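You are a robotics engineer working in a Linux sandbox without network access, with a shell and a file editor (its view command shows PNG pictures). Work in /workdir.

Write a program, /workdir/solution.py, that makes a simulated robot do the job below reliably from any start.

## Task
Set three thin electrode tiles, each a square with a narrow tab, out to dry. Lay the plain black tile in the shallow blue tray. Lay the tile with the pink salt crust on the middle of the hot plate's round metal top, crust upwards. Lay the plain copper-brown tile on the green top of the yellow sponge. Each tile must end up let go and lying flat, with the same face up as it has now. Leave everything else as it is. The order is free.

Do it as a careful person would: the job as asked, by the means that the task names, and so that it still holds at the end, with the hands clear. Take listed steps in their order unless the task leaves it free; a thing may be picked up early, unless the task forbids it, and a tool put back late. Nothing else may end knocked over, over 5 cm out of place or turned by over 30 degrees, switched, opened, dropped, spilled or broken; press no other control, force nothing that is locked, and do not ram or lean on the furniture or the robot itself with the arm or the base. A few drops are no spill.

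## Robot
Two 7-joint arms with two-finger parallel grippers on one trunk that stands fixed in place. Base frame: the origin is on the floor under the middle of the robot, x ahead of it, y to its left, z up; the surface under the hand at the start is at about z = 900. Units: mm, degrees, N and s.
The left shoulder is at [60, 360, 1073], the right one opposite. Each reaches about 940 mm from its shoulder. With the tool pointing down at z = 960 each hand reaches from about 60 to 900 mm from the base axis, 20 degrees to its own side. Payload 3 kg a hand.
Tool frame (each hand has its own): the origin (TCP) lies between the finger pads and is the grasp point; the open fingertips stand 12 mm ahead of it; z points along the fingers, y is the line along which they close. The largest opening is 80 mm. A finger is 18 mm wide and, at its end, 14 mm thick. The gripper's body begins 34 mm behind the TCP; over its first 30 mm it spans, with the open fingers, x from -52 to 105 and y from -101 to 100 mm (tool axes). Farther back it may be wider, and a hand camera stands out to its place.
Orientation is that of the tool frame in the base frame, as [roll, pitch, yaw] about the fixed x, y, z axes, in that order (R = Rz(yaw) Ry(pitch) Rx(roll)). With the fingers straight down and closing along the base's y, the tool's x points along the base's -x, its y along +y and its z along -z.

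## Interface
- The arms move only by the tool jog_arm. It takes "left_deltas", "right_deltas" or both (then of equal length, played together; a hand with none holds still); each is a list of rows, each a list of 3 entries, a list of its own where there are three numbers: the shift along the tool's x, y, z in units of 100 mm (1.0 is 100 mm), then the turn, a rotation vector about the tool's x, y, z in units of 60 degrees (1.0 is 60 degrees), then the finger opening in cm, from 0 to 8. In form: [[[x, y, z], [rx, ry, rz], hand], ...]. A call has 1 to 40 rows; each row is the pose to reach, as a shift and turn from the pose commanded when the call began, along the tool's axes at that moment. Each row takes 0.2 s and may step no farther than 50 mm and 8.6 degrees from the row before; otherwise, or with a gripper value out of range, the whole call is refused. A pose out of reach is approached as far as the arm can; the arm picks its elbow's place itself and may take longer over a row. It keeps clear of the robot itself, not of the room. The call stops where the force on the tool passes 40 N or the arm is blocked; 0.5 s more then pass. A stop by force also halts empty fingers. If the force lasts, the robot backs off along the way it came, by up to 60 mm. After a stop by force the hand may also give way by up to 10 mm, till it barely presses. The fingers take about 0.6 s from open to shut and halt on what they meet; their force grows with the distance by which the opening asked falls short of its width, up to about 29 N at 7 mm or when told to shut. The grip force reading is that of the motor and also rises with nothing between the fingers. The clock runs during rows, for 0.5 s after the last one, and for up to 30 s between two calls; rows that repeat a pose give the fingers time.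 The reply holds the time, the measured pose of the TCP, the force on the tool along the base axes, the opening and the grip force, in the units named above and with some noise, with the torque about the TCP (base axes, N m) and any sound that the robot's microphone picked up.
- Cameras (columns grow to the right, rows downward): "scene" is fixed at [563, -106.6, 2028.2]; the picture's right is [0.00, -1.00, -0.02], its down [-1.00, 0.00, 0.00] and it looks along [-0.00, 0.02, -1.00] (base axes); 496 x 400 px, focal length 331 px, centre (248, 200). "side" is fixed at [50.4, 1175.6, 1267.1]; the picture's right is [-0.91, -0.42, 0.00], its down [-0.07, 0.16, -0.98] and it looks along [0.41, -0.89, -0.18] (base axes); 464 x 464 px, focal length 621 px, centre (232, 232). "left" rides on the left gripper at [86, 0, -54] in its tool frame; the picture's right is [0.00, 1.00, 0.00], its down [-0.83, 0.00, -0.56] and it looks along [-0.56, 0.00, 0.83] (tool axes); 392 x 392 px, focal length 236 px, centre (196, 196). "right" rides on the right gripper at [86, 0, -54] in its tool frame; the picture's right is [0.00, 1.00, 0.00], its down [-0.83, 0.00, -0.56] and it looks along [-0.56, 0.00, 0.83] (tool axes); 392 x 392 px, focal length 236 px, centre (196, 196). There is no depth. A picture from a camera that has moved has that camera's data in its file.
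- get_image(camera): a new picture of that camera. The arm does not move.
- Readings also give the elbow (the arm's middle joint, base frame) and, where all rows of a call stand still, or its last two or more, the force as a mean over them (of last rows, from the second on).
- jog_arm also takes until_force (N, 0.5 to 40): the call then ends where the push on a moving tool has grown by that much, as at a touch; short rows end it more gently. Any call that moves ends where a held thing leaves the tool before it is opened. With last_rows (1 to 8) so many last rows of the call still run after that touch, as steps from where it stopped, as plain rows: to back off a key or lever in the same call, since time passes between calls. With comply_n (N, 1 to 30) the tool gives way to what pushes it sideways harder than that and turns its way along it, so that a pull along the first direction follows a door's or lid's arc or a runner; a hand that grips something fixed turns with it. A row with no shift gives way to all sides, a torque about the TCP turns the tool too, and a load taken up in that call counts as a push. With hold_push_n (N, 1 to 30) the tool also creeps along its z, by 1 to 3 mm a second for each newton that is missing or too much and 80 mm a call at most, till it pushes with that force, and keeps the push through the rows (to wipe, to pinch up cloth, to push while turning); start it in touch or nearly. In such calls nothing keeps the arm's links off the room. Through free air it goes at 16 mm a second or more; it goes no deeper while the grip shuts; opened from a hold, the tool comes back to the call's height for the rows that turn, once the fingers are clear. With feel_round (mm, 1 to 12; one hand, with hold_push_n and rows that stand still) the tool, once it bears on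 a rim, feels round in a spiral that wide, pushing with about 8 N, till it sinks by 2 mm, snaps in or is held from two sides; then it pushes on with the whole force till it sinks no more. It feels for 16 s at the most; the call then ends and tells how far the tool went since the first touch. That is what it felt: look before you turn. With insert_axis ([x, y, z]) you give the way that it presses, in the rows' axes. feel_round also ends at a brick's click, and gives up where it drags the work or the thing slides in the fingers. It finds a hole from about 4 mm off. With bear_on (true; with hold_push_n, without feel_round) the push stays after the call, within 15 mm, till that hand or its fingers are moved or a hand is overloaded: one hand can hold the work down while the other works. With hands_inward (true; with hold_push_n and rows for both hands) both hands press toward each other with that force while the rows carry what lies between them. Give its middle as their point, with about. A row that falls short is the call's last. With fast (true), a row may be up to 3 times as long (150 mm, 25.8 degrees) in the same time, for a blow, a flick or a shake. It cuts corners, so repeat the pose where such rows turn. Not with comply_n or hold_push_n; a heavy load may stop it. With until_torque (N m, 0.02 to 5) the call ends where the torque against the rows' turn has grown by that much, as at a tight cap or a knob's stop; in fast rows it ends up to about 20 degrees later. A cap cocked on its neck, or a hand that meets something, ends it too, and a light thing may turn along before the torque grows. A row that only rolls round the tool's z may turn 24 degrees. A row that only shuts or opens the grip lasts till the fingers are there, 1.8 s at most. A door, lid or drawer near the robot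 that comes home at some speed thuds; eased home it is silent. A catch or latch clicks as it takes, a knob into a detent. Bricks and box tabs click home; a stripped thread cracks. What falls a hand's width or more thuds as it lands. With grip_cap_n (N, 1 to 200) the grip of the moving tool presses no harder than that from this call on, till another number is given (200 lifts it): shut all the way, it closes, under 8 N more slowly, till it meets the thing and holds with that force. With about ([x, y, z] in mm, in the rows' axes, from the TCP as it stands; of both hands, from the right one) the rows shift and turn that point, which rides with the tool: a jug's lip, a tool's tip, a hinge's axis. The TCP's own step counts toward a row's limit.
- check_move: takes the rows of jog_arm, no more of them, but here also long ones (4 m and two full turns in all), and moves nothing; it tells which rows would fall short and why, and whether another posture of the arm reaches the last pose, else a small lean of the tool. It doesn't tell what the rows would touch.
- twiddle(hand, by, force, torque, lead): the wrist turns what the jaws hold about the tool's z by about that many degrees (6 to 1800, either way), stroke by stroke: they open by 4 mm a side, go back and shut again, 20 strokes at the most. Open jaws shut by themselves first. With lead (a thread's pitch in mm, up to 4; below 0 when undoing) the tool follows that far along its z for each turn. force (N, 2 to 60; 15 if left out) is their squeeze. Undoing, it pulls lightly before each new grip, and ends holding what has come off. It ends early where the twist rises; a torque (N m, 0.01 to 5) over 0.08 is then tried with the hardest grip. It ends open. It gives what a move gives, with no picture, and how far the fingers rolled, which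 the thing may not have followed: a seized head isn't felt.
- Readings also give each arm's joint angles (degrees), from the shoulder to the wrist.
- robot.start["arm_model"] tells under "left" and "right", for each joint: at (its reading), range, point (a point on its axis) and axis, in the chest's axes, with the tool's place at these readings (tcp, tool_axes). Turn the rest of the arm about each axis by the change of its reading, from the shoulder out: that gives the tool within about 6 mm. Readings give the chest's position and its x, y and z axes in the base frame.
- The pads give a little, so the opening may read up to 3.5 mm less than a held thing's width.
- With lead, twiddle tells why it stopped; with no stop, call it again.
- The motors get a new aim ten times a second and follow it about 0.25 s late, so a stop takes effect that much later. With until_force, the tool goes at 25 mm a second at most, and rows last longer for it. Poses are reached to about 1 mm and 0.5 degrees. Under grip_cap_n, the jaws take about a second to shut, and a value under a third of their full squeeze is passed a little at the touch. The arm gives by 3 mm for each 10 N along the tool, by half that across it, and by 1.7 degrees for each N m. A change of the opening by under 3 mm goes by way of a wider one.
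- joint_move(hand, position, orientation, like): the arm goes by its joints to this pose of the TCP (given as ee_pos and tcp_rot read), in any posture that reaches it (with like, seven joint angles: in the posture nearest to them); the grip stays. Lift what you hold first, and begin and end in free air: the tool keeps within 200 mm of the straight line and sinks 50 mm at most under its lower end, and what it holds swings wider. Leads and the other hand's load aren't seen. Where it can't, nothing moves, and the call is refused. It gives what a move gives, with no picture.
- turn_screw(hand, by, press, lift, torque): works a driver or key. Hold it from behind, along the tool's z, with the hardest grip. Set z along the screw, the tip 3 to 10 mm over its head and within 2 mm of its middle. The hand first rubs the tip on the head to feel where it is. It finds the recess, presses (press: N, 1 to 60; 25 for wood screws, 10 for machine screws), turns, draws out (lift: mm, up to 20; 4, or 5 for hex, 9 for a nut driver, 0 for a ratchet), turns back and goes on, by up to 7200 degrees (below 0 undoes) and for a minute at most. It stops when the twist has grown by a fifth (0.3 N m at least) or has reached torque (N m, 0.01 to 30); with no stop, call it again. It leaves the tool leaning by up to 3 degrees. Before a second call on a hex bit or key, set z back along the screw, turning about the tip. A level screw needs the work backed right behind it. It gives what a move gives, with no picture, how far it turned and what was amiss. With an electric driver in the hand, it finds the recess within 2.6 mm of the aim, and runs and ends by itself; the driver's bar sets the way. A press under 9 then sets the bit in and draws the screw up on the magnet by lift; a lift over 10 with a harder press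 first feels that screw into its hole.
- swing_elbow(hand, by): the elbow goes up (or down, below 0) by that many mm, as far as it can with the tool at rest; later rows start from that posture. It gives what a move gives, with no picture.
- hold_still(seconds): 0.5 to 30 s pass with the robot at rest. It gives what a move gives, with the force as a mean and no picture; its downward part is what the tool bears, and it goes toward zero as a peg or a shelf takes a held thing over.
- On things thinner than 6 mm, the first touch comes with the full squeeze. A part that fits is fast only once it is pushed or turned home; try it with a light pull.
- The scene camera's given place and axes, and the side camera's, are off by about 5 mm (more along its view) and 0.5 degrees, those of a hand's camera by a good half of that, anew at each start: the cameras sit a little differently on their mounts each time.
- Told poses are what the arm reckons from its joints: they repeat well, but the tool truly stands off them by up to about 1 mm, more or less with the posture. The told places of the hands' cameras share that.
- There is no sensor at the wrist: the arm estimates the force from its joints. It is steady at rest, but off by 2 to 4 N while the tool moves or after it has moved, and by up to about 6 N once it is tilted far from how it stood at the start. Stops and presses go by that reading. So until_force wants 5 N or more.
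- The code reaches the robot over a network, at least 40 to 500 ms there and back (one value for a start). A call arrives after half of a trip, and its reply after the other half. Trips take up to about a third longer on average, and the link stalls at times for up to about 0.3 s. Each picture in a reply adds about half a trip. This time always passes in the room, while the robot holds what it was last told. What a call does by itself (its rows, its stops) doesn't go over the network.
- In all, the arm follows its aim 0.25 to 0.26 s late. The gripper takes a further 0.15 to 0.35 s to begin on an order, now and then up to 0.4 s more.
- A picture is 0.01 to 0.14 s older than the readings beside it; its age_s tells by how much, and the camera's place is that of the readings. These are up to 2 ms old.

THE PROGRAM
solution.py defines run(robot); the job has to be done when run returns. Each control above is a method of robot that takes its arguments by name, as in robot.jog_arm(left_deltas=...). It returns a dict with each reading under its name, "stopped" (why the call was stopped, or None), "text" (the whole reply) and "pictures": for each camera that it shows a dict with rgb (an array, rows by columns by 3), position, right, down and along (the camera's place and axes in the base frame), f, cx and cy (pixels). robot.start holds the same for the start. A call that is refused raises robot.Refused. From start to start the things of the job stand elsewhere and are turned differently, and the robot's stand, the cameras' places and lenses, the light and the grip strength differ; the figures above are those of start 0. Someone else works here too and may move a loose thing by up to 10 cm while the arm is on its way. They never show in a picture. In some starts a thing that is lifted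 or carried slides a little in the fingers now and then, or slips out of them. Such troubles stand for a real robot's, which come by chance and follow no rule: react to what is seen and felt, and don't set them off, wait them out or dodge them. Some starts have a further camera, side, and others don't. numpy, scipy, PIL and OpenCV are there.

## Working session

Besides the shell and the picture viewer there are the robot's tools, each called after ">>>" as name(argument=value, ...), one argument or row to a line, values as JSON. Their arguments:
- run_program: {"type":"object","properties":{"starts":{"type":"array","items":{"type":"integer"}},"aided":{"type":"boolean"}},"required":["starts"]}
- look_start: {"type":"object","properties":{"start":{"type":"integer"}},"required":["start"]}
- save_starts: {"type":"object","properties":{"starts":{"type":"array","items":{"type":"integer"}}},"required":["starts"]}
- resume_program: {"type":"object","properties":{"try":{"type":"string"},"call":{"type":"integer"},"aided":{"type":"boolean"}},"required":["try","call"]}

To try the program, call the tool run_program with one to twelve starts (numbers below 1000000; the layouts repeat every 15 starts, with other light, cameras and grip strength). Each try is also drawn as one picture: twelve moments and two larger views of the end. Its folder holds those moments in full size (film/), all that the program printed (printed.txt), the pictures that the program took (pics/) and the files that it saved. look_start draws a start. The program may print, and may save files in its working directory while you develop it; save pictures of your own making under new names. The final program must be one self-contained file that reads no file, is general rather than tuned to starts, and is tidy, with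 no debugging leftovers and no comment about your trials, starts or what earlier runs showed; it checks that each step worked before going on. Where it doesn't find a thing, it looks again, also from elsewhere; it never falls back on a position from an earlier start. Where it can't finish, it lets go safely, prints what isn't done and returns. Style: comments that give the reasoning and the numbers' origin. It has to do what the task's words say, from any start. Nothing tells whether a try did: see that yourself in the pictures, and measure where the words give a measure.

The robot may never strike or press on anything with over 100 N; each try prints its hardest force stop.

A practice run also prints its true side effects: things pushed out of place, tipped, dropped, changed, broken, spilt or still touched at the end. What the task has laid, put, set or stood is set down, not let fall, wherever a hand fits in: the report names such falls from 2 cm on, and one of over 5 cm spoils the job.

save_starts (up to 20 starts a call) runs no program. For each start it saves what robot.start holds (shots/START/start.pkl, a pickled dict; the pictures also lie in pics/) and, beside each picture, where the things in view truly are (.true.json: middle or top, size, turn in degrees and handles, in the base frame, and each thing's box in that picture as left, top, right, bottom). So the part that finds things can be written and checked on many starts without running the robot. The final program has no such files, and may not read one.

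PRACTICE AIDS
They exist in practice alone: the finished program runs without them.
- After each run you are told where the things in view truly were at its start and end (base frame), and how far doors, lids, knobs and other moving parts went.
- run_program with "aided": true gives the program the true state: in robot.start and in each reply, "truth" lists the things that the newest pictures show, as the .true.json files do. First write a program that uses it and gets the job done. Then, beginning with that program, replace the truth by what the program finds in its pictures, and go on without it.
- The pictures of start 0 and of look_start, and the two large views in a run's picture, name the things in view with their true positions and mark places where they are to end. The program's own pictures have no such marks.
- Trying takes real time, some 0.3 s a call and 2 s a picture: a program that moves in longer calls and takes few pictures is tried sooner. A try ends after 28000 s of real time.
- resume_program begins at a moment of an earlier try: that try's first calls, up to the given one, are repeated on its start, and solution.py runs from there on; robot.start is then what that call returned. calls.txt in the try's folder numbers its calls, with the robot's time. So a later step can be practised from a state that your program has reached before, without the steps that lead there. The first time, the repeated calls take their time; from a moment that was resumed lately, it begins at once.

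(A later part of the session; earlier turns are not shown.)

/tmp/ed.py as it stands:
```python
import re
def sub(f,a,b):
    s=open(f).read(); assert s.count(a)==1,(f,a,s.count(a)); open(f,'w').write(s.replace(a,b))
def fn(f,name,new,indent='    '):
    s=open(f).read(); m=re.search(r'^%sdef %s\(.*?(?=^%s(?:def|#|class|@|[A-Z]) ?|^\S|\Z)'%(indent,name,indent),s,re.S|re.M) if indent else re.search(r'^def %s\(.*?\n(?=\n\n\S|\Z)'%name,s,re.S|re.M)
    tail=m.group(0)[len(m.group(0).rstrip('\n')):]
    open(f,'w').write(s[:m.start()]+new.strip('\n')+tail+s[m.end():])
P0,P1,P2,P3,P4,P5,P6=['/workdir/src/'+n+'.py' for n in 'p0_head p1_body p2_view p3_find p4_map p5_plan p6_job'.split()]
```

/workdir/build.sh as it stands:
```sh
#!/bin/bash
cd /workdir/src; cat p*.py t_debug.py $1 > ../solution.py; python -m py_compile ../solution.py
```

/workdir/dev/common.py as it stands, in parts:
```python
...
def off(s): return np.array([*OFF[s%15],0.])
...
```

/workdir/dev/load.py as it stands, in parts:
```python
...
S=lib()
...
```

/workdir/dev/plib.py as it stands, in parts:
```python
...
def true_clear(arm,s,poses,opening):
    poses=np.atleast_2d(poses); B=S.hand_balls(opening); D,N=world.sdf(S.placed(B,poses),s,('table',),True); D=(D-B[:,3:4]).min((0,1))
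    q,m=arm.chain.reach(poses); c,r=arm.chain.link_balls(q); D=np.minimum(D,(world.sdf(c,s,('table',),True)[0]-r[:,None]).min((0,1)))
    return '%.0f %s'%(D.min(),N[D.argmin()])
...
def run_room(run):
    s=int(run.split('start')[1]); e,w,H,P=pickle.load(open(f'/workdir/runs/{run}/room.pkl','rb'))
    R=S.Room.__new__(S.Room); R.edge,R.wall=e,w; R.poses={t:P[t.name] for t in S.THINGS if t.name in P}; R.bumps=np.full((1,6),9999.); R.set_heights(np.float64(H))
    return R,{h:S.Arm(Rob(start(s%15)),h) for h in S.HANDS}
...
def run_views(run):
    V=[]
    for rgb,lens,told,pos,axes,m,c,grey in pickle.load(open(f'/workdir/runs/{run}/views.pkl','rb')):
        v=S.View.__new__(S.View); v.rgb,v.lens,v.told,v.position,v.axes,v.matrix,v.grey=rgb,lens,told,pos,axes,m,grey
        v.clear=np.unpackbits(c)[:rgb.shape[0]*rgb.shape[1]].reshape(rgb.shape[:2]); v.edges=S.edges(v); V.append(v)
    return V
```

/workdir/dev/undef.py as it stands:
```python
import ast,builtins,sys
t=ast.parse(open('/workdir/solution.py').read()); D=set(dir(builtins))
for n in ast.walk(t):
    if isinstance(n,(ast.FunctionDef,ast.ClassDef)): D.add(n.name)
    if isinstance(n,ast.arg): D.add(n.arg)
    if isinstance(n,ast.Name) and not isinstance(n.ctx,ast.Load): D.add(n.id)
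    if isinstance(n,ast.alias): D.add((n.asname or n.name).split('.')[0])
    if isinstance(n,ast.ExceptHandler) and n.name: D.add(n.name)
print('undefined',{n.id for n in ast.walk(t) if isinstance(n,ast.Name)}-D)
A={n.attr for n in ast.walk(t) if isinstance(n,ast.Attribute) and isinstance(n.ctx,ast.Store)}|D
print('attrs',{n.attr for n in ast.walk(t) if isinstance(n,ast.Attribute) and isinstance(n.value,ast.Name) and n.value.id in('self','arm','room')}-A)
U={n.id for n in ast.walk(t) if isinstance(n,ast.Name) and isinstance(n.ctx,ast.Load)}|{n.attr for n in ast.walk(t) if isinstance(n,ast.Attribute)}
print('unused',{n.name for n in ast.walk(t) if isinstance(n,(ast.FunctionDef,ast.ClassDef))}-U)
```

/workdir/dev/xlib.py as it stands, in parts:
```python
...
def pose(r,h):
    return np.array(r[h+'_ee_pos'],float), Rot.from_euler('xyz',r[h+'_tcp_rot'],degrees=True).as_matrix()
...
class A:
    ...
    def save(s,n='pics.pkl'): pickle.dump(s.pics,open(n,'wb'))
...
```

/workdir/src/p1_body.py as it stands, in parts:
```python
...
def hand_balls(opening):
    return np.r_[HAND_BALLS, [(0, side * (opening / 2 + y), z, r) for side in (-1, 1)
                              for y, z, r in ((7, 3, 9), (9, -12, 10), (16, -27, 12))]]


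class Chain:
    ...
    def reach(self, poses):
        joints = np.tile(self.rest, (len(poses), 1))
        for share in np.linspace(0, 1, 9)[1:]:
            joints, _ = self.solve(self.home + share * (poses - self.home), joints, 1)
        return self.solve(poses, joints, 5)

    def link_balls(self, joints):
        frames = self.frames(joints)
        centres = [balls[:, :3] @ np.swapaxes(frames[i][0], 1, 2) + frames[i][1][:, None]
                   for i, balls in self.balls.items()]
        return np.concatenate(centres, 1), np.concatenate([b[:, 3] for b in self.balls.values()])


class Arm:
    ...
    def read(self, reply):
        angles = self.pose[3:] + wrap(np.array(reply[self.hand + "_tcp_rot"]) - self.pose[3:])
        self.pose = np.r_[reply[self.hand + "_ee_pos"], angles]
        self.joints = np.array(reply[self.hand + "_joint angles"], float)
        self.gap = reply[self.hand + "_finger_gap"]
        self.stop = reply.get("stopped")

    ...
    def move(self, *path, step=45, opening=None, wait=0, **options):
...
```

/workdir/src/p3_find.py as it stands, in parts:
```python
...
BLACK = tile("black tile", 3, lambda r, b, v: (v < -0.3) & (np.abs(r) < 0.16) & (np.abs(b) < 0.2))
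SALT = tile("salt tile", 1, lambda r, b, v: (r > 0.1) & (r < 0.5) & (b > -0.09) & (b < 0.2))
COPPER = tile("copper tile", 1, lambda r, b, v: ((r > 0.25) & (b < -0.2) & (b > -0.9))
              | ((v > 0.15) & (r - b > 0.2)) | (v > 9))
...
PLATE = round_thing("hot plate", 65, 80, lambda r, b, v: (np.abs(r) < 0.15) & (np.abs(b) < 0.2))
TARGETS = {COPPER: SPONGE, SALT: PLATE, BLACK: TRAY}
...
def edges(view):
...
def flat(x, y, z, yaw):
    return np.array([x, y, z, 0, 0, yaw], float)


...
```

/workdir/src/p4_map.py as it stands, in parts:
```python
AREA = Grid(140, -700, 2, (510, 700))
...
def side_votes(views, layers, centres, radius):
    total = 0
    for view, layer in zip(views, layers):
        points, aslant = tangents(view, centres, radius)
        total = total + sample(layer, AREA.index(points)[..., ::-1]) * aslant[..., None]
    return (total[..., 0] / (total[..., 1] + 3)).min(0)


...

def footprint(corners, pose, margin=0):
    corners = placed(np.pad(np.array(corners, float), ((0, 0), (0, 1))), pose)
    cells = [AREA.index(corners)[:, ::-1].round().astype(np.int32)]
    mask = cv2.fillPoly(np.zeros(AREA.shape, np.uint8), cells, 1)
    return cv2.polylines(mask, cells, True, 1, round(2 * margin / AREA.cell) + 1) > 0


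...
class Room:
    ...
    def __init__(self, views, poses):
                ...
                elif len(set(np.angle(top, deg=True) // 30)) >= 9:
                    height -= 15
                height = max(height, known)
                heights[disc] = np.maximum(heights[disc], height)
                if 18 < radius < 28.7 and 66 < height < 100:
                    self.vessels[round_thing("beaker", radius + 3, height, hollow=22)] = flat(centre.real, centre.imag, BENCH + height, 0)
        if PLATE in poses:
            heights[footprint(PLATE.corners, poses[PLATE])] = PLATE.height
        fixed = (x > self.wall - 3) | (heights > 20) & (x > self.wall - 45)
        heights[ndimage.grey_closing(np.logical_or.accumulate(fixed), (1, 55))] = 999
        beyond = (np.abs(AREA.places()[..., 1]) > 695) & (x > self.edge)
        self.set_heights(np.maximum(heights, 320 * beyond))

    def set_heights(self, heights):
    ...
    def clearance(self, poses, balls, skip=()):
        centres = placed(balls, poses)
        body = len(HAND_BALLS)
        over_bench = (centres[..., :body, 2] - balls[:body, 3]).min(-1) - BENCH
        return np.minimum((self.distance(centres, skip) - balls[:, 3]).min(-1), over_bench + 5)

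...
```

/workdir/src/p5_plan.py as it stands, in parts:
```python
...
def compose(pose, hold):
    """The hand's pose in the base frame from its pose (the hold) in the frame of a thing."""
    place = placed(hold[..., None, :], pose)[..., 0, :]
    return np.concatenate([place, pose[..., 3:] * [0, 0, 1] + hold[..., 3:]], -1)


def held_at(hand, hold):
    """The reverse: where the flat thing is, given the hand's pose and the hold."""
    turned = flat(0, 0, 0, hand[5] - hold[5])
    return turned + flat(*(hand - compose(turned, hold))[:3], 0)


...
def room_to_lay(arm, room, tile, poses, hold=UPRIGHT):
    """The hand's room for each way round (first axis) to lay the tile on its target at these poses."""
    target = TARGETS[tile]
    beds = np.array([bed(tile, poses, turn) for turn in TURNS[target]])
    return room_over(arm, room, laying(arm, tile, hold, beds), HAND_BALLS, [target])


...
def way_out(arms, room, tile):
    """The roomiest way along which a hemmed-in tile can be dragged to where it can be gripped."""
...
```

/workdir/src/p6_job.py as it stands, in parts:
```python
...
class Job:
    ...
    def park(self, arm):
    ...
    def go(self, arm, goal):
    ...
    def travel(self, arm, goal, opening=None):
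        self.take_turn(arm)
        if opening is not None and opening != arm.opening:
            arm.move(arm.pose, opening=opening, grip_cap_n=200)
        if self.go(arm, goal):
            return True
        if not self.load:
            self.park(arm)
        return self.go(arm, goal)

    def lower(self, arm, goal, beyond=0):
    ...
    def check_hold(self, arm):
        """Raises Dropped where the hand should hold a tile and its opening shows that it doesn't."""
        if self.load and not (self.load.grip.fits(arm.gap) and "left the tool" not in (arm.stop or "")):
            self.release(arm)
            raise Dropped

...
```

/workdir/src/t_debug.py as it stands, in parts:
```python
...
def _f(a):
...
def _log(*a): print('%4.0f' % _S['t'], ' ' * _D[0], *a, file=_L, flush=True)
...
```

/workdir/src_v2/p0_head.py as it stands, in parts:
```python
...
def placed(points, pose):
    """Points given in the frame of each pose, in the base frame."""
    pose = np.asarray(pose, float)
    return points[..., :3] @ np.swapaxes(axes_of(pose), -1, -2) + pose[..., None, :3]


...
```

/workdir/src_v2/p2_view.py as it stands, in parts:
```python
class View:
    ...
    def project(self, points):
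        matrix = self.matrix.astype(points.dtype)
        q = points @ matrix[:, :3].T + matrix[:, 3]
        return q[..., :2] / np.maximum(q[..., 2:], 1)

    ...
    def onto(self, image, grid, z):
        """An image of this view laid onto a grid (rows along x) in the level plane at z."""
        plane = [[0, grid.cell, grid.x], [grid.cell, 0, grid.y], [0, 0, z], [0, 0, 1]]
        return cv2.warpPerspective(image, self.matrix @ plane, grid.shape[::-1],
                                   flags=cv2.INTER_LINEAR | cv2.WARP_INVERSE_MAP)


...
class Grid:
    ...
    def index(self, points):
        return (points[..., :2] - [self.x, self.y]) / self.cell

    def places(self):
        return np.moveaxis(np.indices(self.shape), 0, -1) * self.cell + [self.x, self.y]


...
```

View /tmp/a.png

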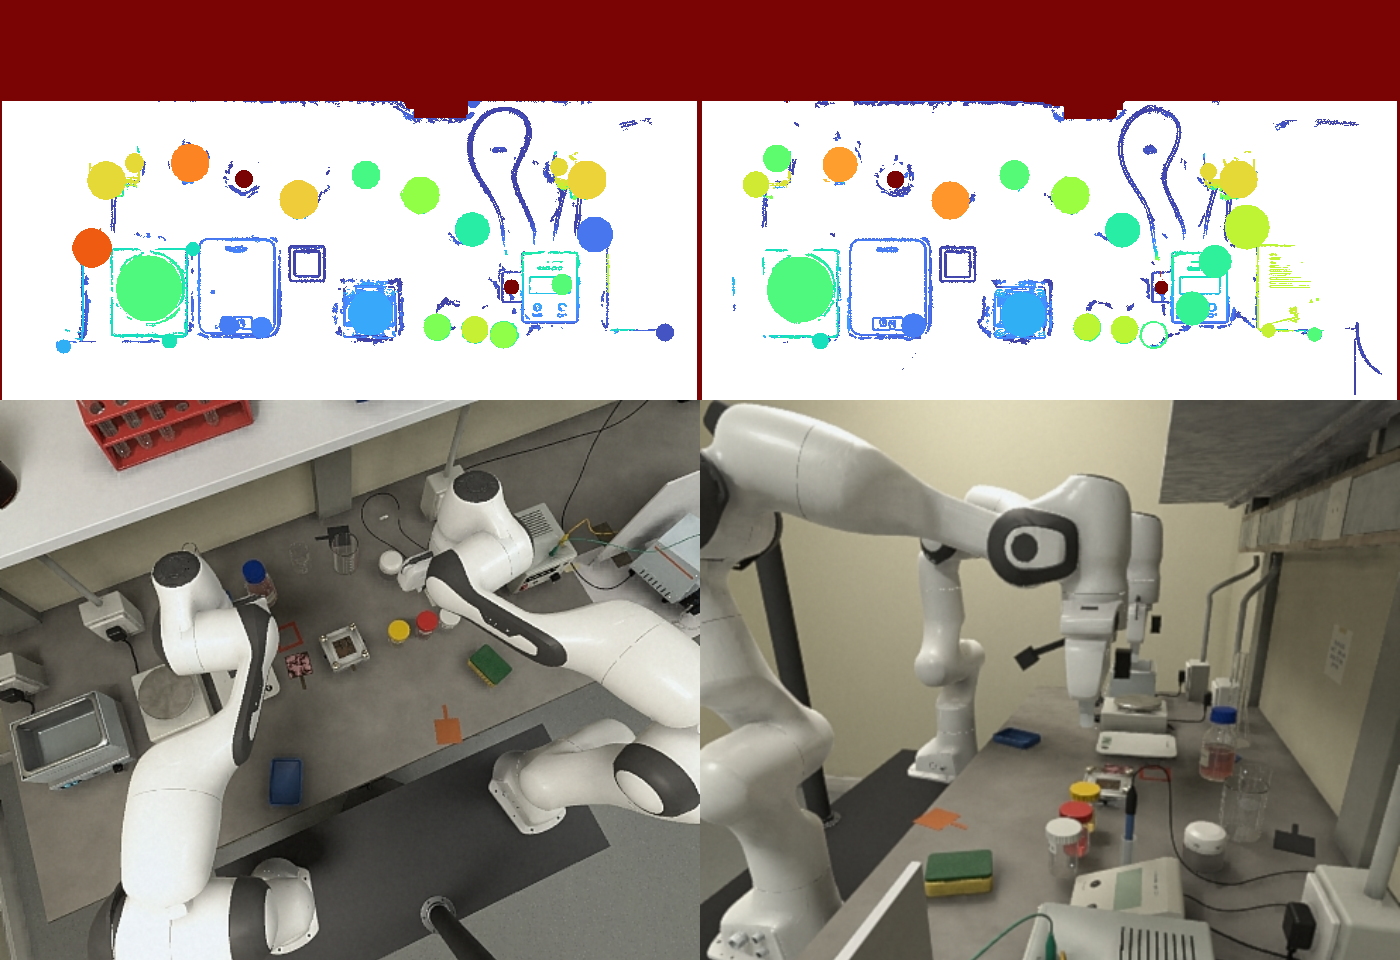

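```bash
cd /workdir/dev && cat load.py | head -30; cat > /tmp/m2.py <<'E'
import sys; sys.path.insert(0,'/workdir/dev')
from plib import *
ims=[]
for a in sys.argv[1:]:
    V=run_views(a)[:40]; s=int(a.split('start')[1])
    layers=[sum(v.onto(np.dstack([v.edges[...,2],v.clear]).astype(np.float32),S.AREA,z) for z in 900+np.arange(150,231,10))/9 for v in V]
    centres=np.complex64(S.AREA.places()@[1,1j])
    radii=np.float32([6,8,10,12,14,17])
    votes=np.array([S.side_votes(V,layers,centres,r) for r in radii])
    pk=np.argwhere((votes==S.ndimage.maximum_filter(votes,(11,15,15)))&(votes>0.13))
    o=off(s)
    print(a,[('%.0f %.0f r%.0f %.2f'%(centres[i,j].real-o[0],centres[i,j].imag-o[1],radii[k],votes[k,i,j])) for k,i,j in sorted(pk,key=lambda p:-votes[tuple(p)])[:9]])
    ims.append(cv2.applyColorMap(np.uint8(np.clip(votes.max(0)*600,0,255)),cv2.COLORMAP_TURBO)[::-1,::-1,::-1])
save(np.vstack([np.hstack(ims[i:i+2]) for i in range(0,len(ims),2)]))
E
python /tmp/m2.py 023_start46 023_start59 023_start33 022_start45
```

```text
import sys,pickle,glob,time,numpy as np,cv2
sys.path.insert(0,'/workdir/dev')
from common import off,things,save
import types
def lib(*parts):
    m=types.ModuleType('S'); sys.modules['S']=m
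    fs=sorted(glob.glob('/workdir/src/p*.py'))
    for f in fs: exec(compile(open(f).read(),f,'exec'),m.__dict__)
    return m
S=lib()
def survey(s,cal=True):
    f=sorted(glob.glob(f'/workdir/runs/*_start{s}/survey.pkl'))[-1]
    st,P=pickle.load(open(f,'rb')); V={h:[S.View(p[3],S.finger_shapes(p[1],p[2])) for p in P if p[0]==h] for h in S.HANDS}
    if cal:
        import os
        c=f.replace('/workdir/runs/','/tmp/cal_').replace('/survey','')
        if os.path.exists(c): M=pickle.load(open(c,'rb'))
        else: M={h:S.calibrate(V[h]) for h in V}; pickle.dump(M,open(c,'wb'))
        for h in V:
            for v in V[h]: v.correct(M[h])
    for h in V:
        grey=np.median(np.concatenate([v.rgb[v.clear>0][::50] for v in V[h]]),0)
        for v in V[h]: v.grey=grey; v.edges=S.edges(v)
    return st,V['left']+V['right'],S.View([p for p in P if p[0]=='scene'][0][3])

def true_pose(T,th,s=None):
    n={S.BLACK:'graphite electrode',S.SALT:'salt-crusted titanium electrode',S.COPPER:'copper electrode',S.TRAY:'parts tray',S.SPONGE:'sponge',S.PLATE:'hot plate'}[th]
    t=T.get(n); 
    if th is S.PLATE: return S.flat(*(off(s)+[730,400,980]),0)
    c=np.array(t['centre'],float)
023_start46 ['952 210 r14 0.34', '632 520 r6 0.30', '902 242 r10 0.21', '904 208 r14 0.21', '1026 -72 r6 0.19', '686 474 r12 0.19', '942 -38 r6 0.18', '624 280 r6 0.18', '1014 -54 r8 0.18']
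023_start59 ['952 208 r14 0.22', '744 -530 r6 0.20', '984 -460 r8 0.20', '632 -350 r6 0.18', '802 -426 r10 0.18', '610 -144 r14 0.18', '658 -340 r6 0.18', '722 -310 r6 0.17', '602 -452 r6 0.17']
023_start33 ['752 -322 r8 0.25', '732 -326 r6 0.23', '786 308 r8 0.22', '288 262 r12 0.20', '604 -496 r14 0.20', '276 232 r8 0.20', '858 98 r10 0.19', '690 -334 r17 0.19', '286 -186 r8 0.19']
022_start45 ['784 330 r8 0.21', '758 -320 r17 0.21', '948 210 r14 0.20', '882 260 r12 0.20', '820 94 r17 0.20', '624 -466 r14 0.20', '844 -354 r6 0.20', '294 392 r12 0.19', '780 300 r17 0.19']
```

View /tmp/a.png

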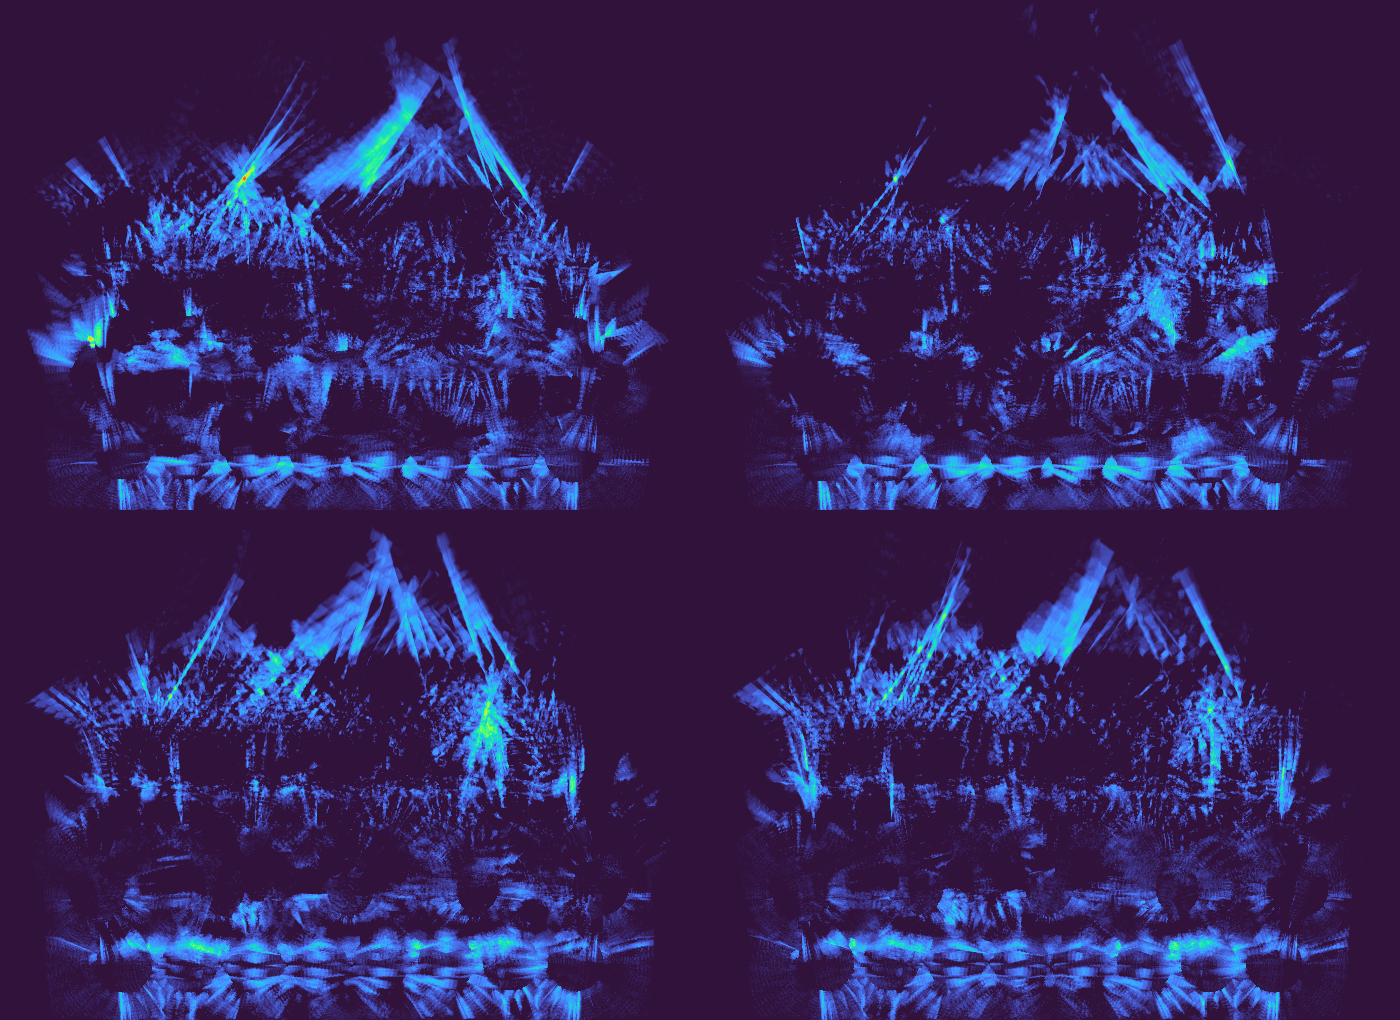

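```bash
cd /workdir/dev && cat > /tmp/m3.py <<'E'
import sys,os; sys.path.insert(0,'/workdir/dev')
from plib import *
for f in sorted(glob.glob('/workdir/runs/0[12][0-9]_*/room.pkl'))[-34:]:
    a=f.split('/')[-2]; s=int(a.split('start')[1])
    e,w,H,P=pickle.load(open(f,'rb')); H=np.float32(H); X=S.AREA.places()-off(s)[:2]
    def mx(x0,x1,y0,y1):
        m=(X[...,0]>x0)&(X[...,0]<x1)&(X[...,1]>y0)&(X[...,1]<y1)&(H<900)&(np.abs(S.AREA.places()[...,1])<690); return H[m].max() if m.any() else -1
    print(a,s%15,'sockR %.0f sockL %.0f big %.0f small %.0f timer %.0f mid %.0f bath %.0f supply %.0f'%(mx(950,1050,-510,-420),mx(950,1050,420,520),mx(900,940,-160,-120),mx(940,980,-50,-10),mx(830,870,-265,-225),mx(930,1060,-390,40),mx(625,780,525,600),mx(640,850,-600,-515)),'black',P.get('black tile',np.zeros(3))[:2]-off(s)[:2])
R,A=run_room('023_start46'); arm=A['right']
for g in ([791,-377,1047,194,14,289],[697,-440,1086,160,24,201],[744,-458,1062,161,-37,118],[708,-529,1104,162,22,225]):
    g=np.array([g],float); B=S.hand_balls(80); c=S.placed(B,g)[0]; q,_=arm.chain.reach(g); c2,r2=arm.chain.link_balls(q)
    c=np.r_[c,c2[0]]; r=np.r_[B[:,3],r2]; o=off(46)
    d=np.hypot(c[:,0]-o[0]-990,c[:,1]-o[1]+462)-r-10
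    print(g,d.min(),d.argmin(),len(B),c[d.argmin()], true_clear(arm,46,g,80))
print(off(46))
E
python /tmp/m3.py
```

```text
014_start23 8 sockR 74 sockL 290 big 110 small 74 timer 63 mid 110 bath 132 supply 30 black [850. -26.]
015_start18 3 sockR 123 sockL 39 big 93 small 70 timer 60 mid 96 bath 42 supply 114 black [800. -86.]
015_start22 7 sockR 86 sockL 90 big 106 small 78 timer 66 mid 106 bath 45 supply 114 black [ 737. -192.]
015_start24 9 sockR 290 sockL 117 big 110 small 78 timer 69 mid 110 bath 45 supply 123 black [799. -44.]
015_start30 0 sockR 94 sockL 98 big 74 small 74 timer 66 mid 99 bath 129 supply 114 black [821. -97.]
018_start1 1 sockR 129 sockL 126 big 99 small 82 timer 69 mid 99 bath 126 supply 114 black [1004. -160.]
018_start14 14 sockR 126 sockL 123 big 99 small 86 timer 63 mid 99 bath 45 supply 120 black [1046.   91.]
018_start18 3 sockR 126 sockL 94 big 99 small 78 timer 66 mid 99 bath 45 supply 117 black [800. -86.]
018_start6 6 sockR 126 sockL 129 big 102 small 86 timer 66 mid 102 bath 138 supply 9 black [1047.   18.]
020_start31 1 sockR 126 sockL 126 big 99 small 82 timer 66 mid 99 bath 102 supply 114 black [1004. -159.]
020_start34 4 sockR 120 sockL 98 big 96 small 74 timer 69 mid 96 bath 84 supply 290 black [835. -75.]
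020_start36 6 sockR 126 sockL 126 big 102 small 82 timer 69 mid 102 bath 132 supply 12 black [1046.   16.]
020_start40 10 sockR 129 sockL 129 big 96 small 70 timer 63 mid 96 bath 45 supply 142 black [831.   7.]
020_start42 12 sockR 102 sockL 123 big 96 small 78 timer 63 mid 96 bath 132 supply 51 black [817. -22.]
020_start44 14 sockR 129 sockL 126 big 99 small 82 timer 69 mid 99 bath 45 supply 123 black [1047.   90.]
021_start32 2 sockR 123 sockL 102 big 102 small 78 timer 66 mid 102 bath 48 supply 114 black [805.  -6.]
021_start35 5 sockR 78 sockL 94 big 99 small 54 timer 63 mid 99 bath 129 supply 117 black [804. -89.]
021_start37 7 sockR 123 sockL 106 big 96 small 74 timer 63 mid 96 bath 48 supply 114 black [ 738. -194.]
021_start38 8 sockR 102 sockL 102 big 99 small 78 timer 69 mid 99 bath 135 supply 18 black [850. -24.]
021_start39 9 sockR 290 sockL 117 big 99 small 82 timer 66 mid 99 bath 45 supply 114 black [797. -43.]
021_start41 11 sockR 129 sockL 99 big 99 small 78 timer 66 mid 99 bath 45 supply 114 black [801. -71.]
021_start45 0 sockR 98 sockL 90 big 99 small 70 timer 66 mid 99 bath 129 supply 114 black [823. -97.]
021_start51 6 sockR 123 sockL 126 big 102 small 82 timer 69 mid 290 bath 138 supply 12 black [1046.   15.]
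022_start32 2 sockR 123 sockL 93 big 96 small 78 timer 63 mid 96 bath 48 supply 117 black [804.  -5.]
022_start35 5 sockR 108 sockL 81 big 99 small 74 timer 63 mid 99 bath 126 supply 117 black [804. -89.]
022_start37 7 sockR 123 sockL 94 big 96 small 74 timer 66 mid 96 bath 12 supply 117 black [ 739. -194.]
022_start38 8 sockR 123 sockL 102 big 96 small 78 timer 66 mid 96 bath 135 supply 15 black [851. -24.]
022_start45 0 sockR 105 sockL 78 big 99 small 70 timer 66 mid 99 bath 135 supply 117 black [822. -97.]
023_start33 3 sockR 123 sockL 82 big 99 small 74 timer 63 mid 99 bath 45 supply 114 black [800. -87.]
023_start39 9 sockR 132 sockL 123 big 96 small 74 timer 63 mid 96 bath 45 supply 117 black [797. -43.]
023_start41 11 sockR 126 sockL 90 big 99 small 78 timer 66 mid 99 bath 45 supply 114 black [801. -71.]
023_start43 13 sockR 123 sockL 93 big 99 small 74 timer 63 mid 290 bath 129 supply 114 black [851.   8.]
023_start46 1 sockR 129 sockL 126 big 96 small 78 timer 69 mid 96 bath 171 supply 111 black [1004. -160.]
023_start59 14 sockR 126 sockL 123 big 99 small 82 timer 69 mid 99 bath 45 supply 120 black [1046.   90.]
[[ 791. -377. 1047.  194.   14.  289.]] 2.646310439280267 33 52 [ 814. -480. 1087.] 36 sockR
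[[ 697. -440. 1086.  160.   24.  201.]] 95.36045516018714 38 52 [ 722. -457. 1146.] 70 supply
[[ 744. -458. 1062.  161.  -37.  118.]] -9.412074063295922 10 52 [ 822. -469. 1123.] 35 sockR
[[ 708. -529. 1104.  162.   22.  225.]] 101.13317546297992 38 52 [ 738. -532. 1165.] 84 sockR
[-150.    0.    0.]
```

```bash
cd /workdir && cp -r src src_v3 && cat > /tmp/e1.py <<'E'
exec(open('/tmp/ed.py').read())
sub(P4,'''        beyond = (np.abs(AREA.places()[..., 1]) > 695) & (x > self.edge)
        self.set_heights(np.maximum(heights, 320 * beyond))
''','''        self.set_heights(np.maximum(heights, blind_spots(self.edge, self.wall, poses.values())))
''')
sub(P4,'''def footprint(''','''def blind_spots(edge, wall, poses):
    x, y = np.moveaxis(AREA.places(), -1, 0)
    away = np.min([np.hypot(x - pose[0], y - pose[1]) for pose in poses], 0, initial=999)
    corners = (np.abs(y) > 330) & (x > wall - 150) & (away > 250)
    flanks = (np.abs(y) > 540) & (x > edge + 250) & (away > 140)
    beyond = (np.abs(y) > 695) & (x > edge)
    return np.select([corners, beyond, flanks], [999, 320, 140])


def footprint(''')
sub(P6,'''        if self.go(arm, goal):
            return True
        if not self.load:
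            self.park(arm)
        return self.go(arm, goal)
''','''        arm.stop = None
        if self.go(arm, goal):
            return True
        if arm.stop:
            return False
        if not self.load:
            self.park(arm)
        return self.go(arm, goal)
''')
E
python /tmp/e1.py && cat > /tmp/m4.py <<'E'
import sys,os; sys.path.insert(0,'/workdir/dev')
from plib import *
for a in ['023_start46','020_start31','023_start59','021_start51']:
    R,A=run_room(a); arms=[A['left'],A['right']]
    for fence in (0,1):
        if fence: R.set_heights(np.maximum(R.heights,S.blind_spots(R.edge,R.wall,R.poses.values())))
        for k in range(2):
            w=S.way_out(arms,R,S.BLACK); print(a,fence,'%.0f'%w.cost,w.track[-1,:2],w.clearance.min().round(),len(w.track),end=' | ')
        print('plate',[S.room_to_lay(arm,R,S.SALT,R.poses[S.PLATE]).max().round() for arm in arms],[ (S.room_to_lay(arm,R,S.SALT,R.poses[S.PLATE])>12).sum() for arm in arms])
E
time python /tmp/m4.py
```

```text
023_start46 0 3277 [ 764. -355.] 12.0 14 | 023_start46 0 3179 [ 764. -340.] 12.0 13 | plate [np.float64(25.0), np.float64(-972.0)] [np.int64(10), np.int64(0)]
023_start46 1 3645 [ 779. -295.] 10.0 10 | 023_start46 1 3346 [ 764. -355.] 10.0 14 | plate [np.float64(25.0), np.float64(-972.0)] [np.int64(10), np.int64(0)]
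020_start31 0 3556 [ 764. -354.] 3.0 14 | 020_start31 0 3457 [ 779. -294.] 12.0 10 | plate [np.float64(25.0), np.float64(-954.0)] [np.int64(21), np.int64(0)]
020_start31 1 3134 [ 764. -309.] 14.0 11 | 020_start31 1 2950 [ 764. -309.] 13.0 11 | plate [np.float64(25.0), np.float64(-954.0)] [np.int64(16), np.int64(0)]
023_start59 0 13376 [851. 190.] 1.0 4 | 023_start59 0 15795 [851. 190.] 4.0 4 | plate [np.float64(25.0), np.float64(-1482.0)] [np.int64(20), np.int64(0)]
023_start59 1 26430 [896. 220.] 1.0 3 | 023_start59 1 18036 [851. 190.] 3.0 4 | plate [np.float64(25.0), np.float64(-1482.0)] [np.int64(10), np.int64(0)]
021_start51 0 40280 [ 851. -265.] 0.0 13 | 021_start51 0 27033 [ 851. -280.] 5.0 14 | plate [np.float64(25.0), np.float64(-344.0)] [np.int64(19), np.int64(0)]
021_start51 1 121620 [881. -70.] 0.0 2 | 021_start51 1 118729 [881. -70.] 2.0 2 | plate [np.float64(25.0), np.float64(-344.0)] [np.int64(19), np.int64(0)]
real	5m49.897s
user	5m44.607s
sys	0m1.139s
```

```bash
cd /workdir/dev && cat > /tmp/m5.py <<'E'
import sys,os; sys.path.insert(0,'/workdir/dev')
from plib import *
out=[]
for f in sorted(glob.glob('/workdir/runs/02[0-9]_*/room.pkl')):
    a=f.split('/')[-2]; s=int(a.split('start')[1])
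    e,w,H,P=pickle.load(open(f,'rb')); H=np.float32(H); B=S.AREA.places(); X=B-off(s)[:2]
    m=(np.abs(B[...,1])>330)&(np.abs(B[...,1])<690)&(B[...,0]>w-170)&(H>70)&(H<900)
    out.append('%s:%d %s'%(a[-2:],s%15,[int(np.linalg.norm(X[m]-c,axis=1).min()) for c in ((990,-465),(990,470))]))
print(out)
# conduit axis from the fixed cameras
import json
E
python /tmp/m5.py; python - <<'E'
import sys; sys.path.insert(0,'/workdir/dev')
from plib import *
V=run_views('023_start59')
ims=[]
for i,v in enumerate(V):
    p=v.project(np.array([[990.,-465,900+z] for z in (130,200)])+off(59))
    if (p>10).all() and (p<380).all():
        im=v.rgb.copy()
        for q in p: cv2.circle(im,tuple(int(t) for t in q),3,(255,0,0),1)
        ims.append(im)
print(len(ims)); ims=(ims+[ims[0]*0]*4)[:4]
save(np.hstack(ims))
E
```

```text
['31:1 [1, 24]', '34:4 [1, 10]', '36:6 [14, 8]', '40:10 [9, 10]', '42:12 [1, 7]', '44:14 [6, 0]', '32:2 [2, 34]', '35:5 [1, 10]', '37:7 [1, 2]', '38:8 [2, 12]', '39:9 [10, 8]', '41:11 [8, 30]', '45:0 [1, 2]', '51:6 [3, 4]', '32:2 [9, 34]', '35:5 [5, 10]', '37:7 [4, 8]', '38:8 [15, 8]', '45:0 [15, 10]', '33:3 [11, 23]', '39:9 [1, 14]', '41:11 [8, 29]', '43:13 [3, 12]', '46:1 [4, 7]', '59:14 [2, 0]']
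1
```

View /tmp/a.png

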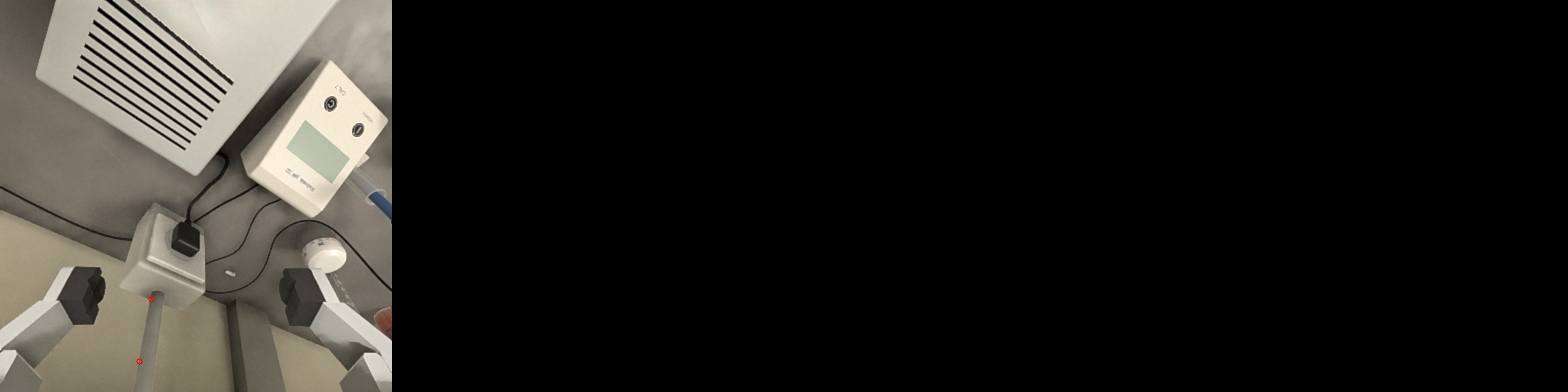

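```bash
cd /workdir && cat > /tmp/e1.py <<'E'
exec(open('/tmp/ed.py').read())
fn(P4,'blind_spots','''
def unseen(heights, edge, wall, poses):
    """The heights with what the survey cannot see added on the safe side."""
    x, y = np.moveaxis(AREA.places(), -1, 0)
    away = np.min([np.hypot(x - pose[0], y - pose[1]) for pose in poses], 0, initial=999)
    built_in = (x > wall - 3) | (heights > 20) & (x > wall - 45)
    built_in |= (heights > 70) & (x > wall - 170) & (np.abs(y) > 345)
    built_in = ndimage.grey_closing(np.logical_or.accumulate(built_in), (1, 55))
    flanks = (np.abs(y) > 540) & (x > edge + 250) & (away > 140)
    beyond = (np.abs(y) > 695) & (x > edge)
    return np.maximum(heights, np.select([built_in, beyond, flanks], [999, 320, 140]))
''','')
sub(P4,'''        fixed = (x > self.wall - 3) | (heights > 20) & (x > self.wall - 45)
        heights[ndimage.grey_closing(np.logical_or.accumulate(fixed), (1, 55))] = 999
        self.set_heights(np.maximum(heights, blind_spots(self.edge, self.wall, poses.values())))
''','''        self.set_heights(unseen(heights, self.edge, self.wall, poses.values()))
''')
E
python /tmp/e1.py && cat > /tmp/m4.py <<'E'
import sys,os; sys.path.insert(0,'/workdir/dev')
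from plib import *
ims=[]
for a in ['023_start46','023_start59','021_start51','023_start33']:
    R,A=run_room(a); arms=[A['left'],A['right']]
    H=R.heights.copy(); H[:,np.abs(S.AREA.places()[0,:,1])>695]=0
    H=S.unseen(H,R.edge,R.wall,R.poses.values()); R.set_heights(H)
    im=cv2.applyColorMap(np.uint8(np.clip((H+15)*1.1,0,255)),cv2.COLORMAP_TURBO)[...,::-1].copy(); im[H==0]=255
    s=int(a.split('start')[1])
    for c in ((990,-465),(990,470)): cv2.circle(im,tuple(S.AREA.index(off(s)+[*c,0])[::-1].astype(int).tolist()),5,(255,255,0),1)
    ims.append(im[::-1,::-1])
    print('plate',[S.room_to_lay(arm,R,S.SALT,R.poses[S.PLATE]).max().round() for arm in arms],[ (S.room_to_lay(arm,R,S.SALT,R.poses[S.PLATE])>12).sum() for arm in arms])
save(np.vstack([np.hstack(ims[:2]),np.hstack(ims[2:])]))
E
time python /tmp/m4.py
```

```text
plate [np.float64(25.0), np.float64(-972.0)] [np.int64(10), np.int64(0)]
plate [np.float64(25.0), np.float64(-1482.0)] [np.int64(10), np.int64(0)]
plate [np.float64(25.0), np.float64(-344.0)] [np.int64(19), np.int64(0)]
plate [np.float64(25.0), np.float64(-1610.0)] [np.int64(12), np.int64(0)]
real	0m12.894s
user	0m11.030s
sys	0m0.896s
```

View /tmp/a.png

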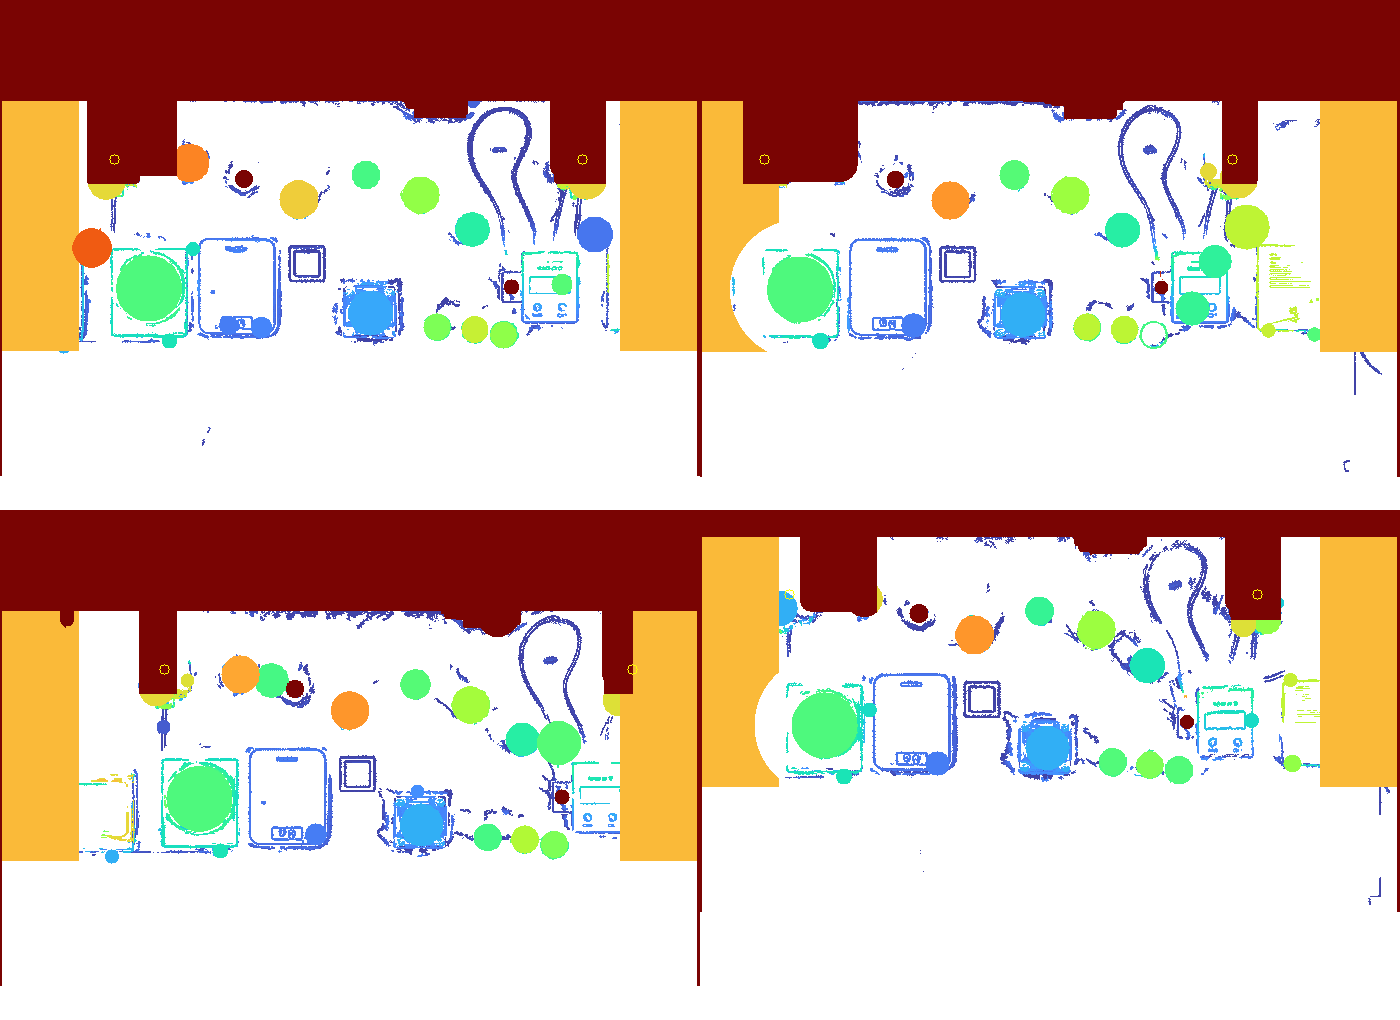

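```bash
cd /workdir && cat > src/t_moved.py <<'E'

_sv = Job.survey
_lay0 = Job.lay
_done = set()
def _lay(self, arm):
    tile = self.load.tile; target = TARGETS[tile]
    if target is not PLATE and tile not in _done:
        _done.add(tile); a = np.random.default_rng(int(self.poses[target][1] * 100) % 1000).uniform(-1.6, 1.6)
        self.poses[target] = self.poses[target] + flat(-30 * np.cos(a) * 0 + 60 * np.cos(a), 95 * np.sin(a) + 30 * np.sign(a), 0, 15)
        _log('CORRUPT', _f(self.poses[target]))
    return _lay0(self, arm)
Job.lay = _lay
E
cat > src/t_slip.py <<'E'

_look0 = Job.look
_done = set()
def _look(self, arm, thing, within, least=0.25):
    r = _look0(self, arm, thing, within, least)
    if self.load and within == 30 and self.load.tile not in _done:
        _done.add(self.load.tile); _log('FORCED SLIP')
        pose = held_at(arm.pose, self.load.hold); s = SHIFT[self.load.tile]
        arm.move(arm.pose + (compose(pose, flat(s, 0, 0, 0)) - pose), wait=1)
        arm.move(arm.pose, opening=20, wait=3); self.check_hold(arm)
    return r
SHIFT = {COPPER: float(np.random.default_rng().uniform(-5, 12)), SALT: float(np.random.default_rng().uniform(-12, 10)), BLACK: float(np.random.default_rng().uniform(5, 35))}
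Job.look = _look
E
./build.sh t_moved.py && python dev/undef.py; echo built
```

```text
undefined set()
attrs set()
unused {'__getattr__'}
built
```

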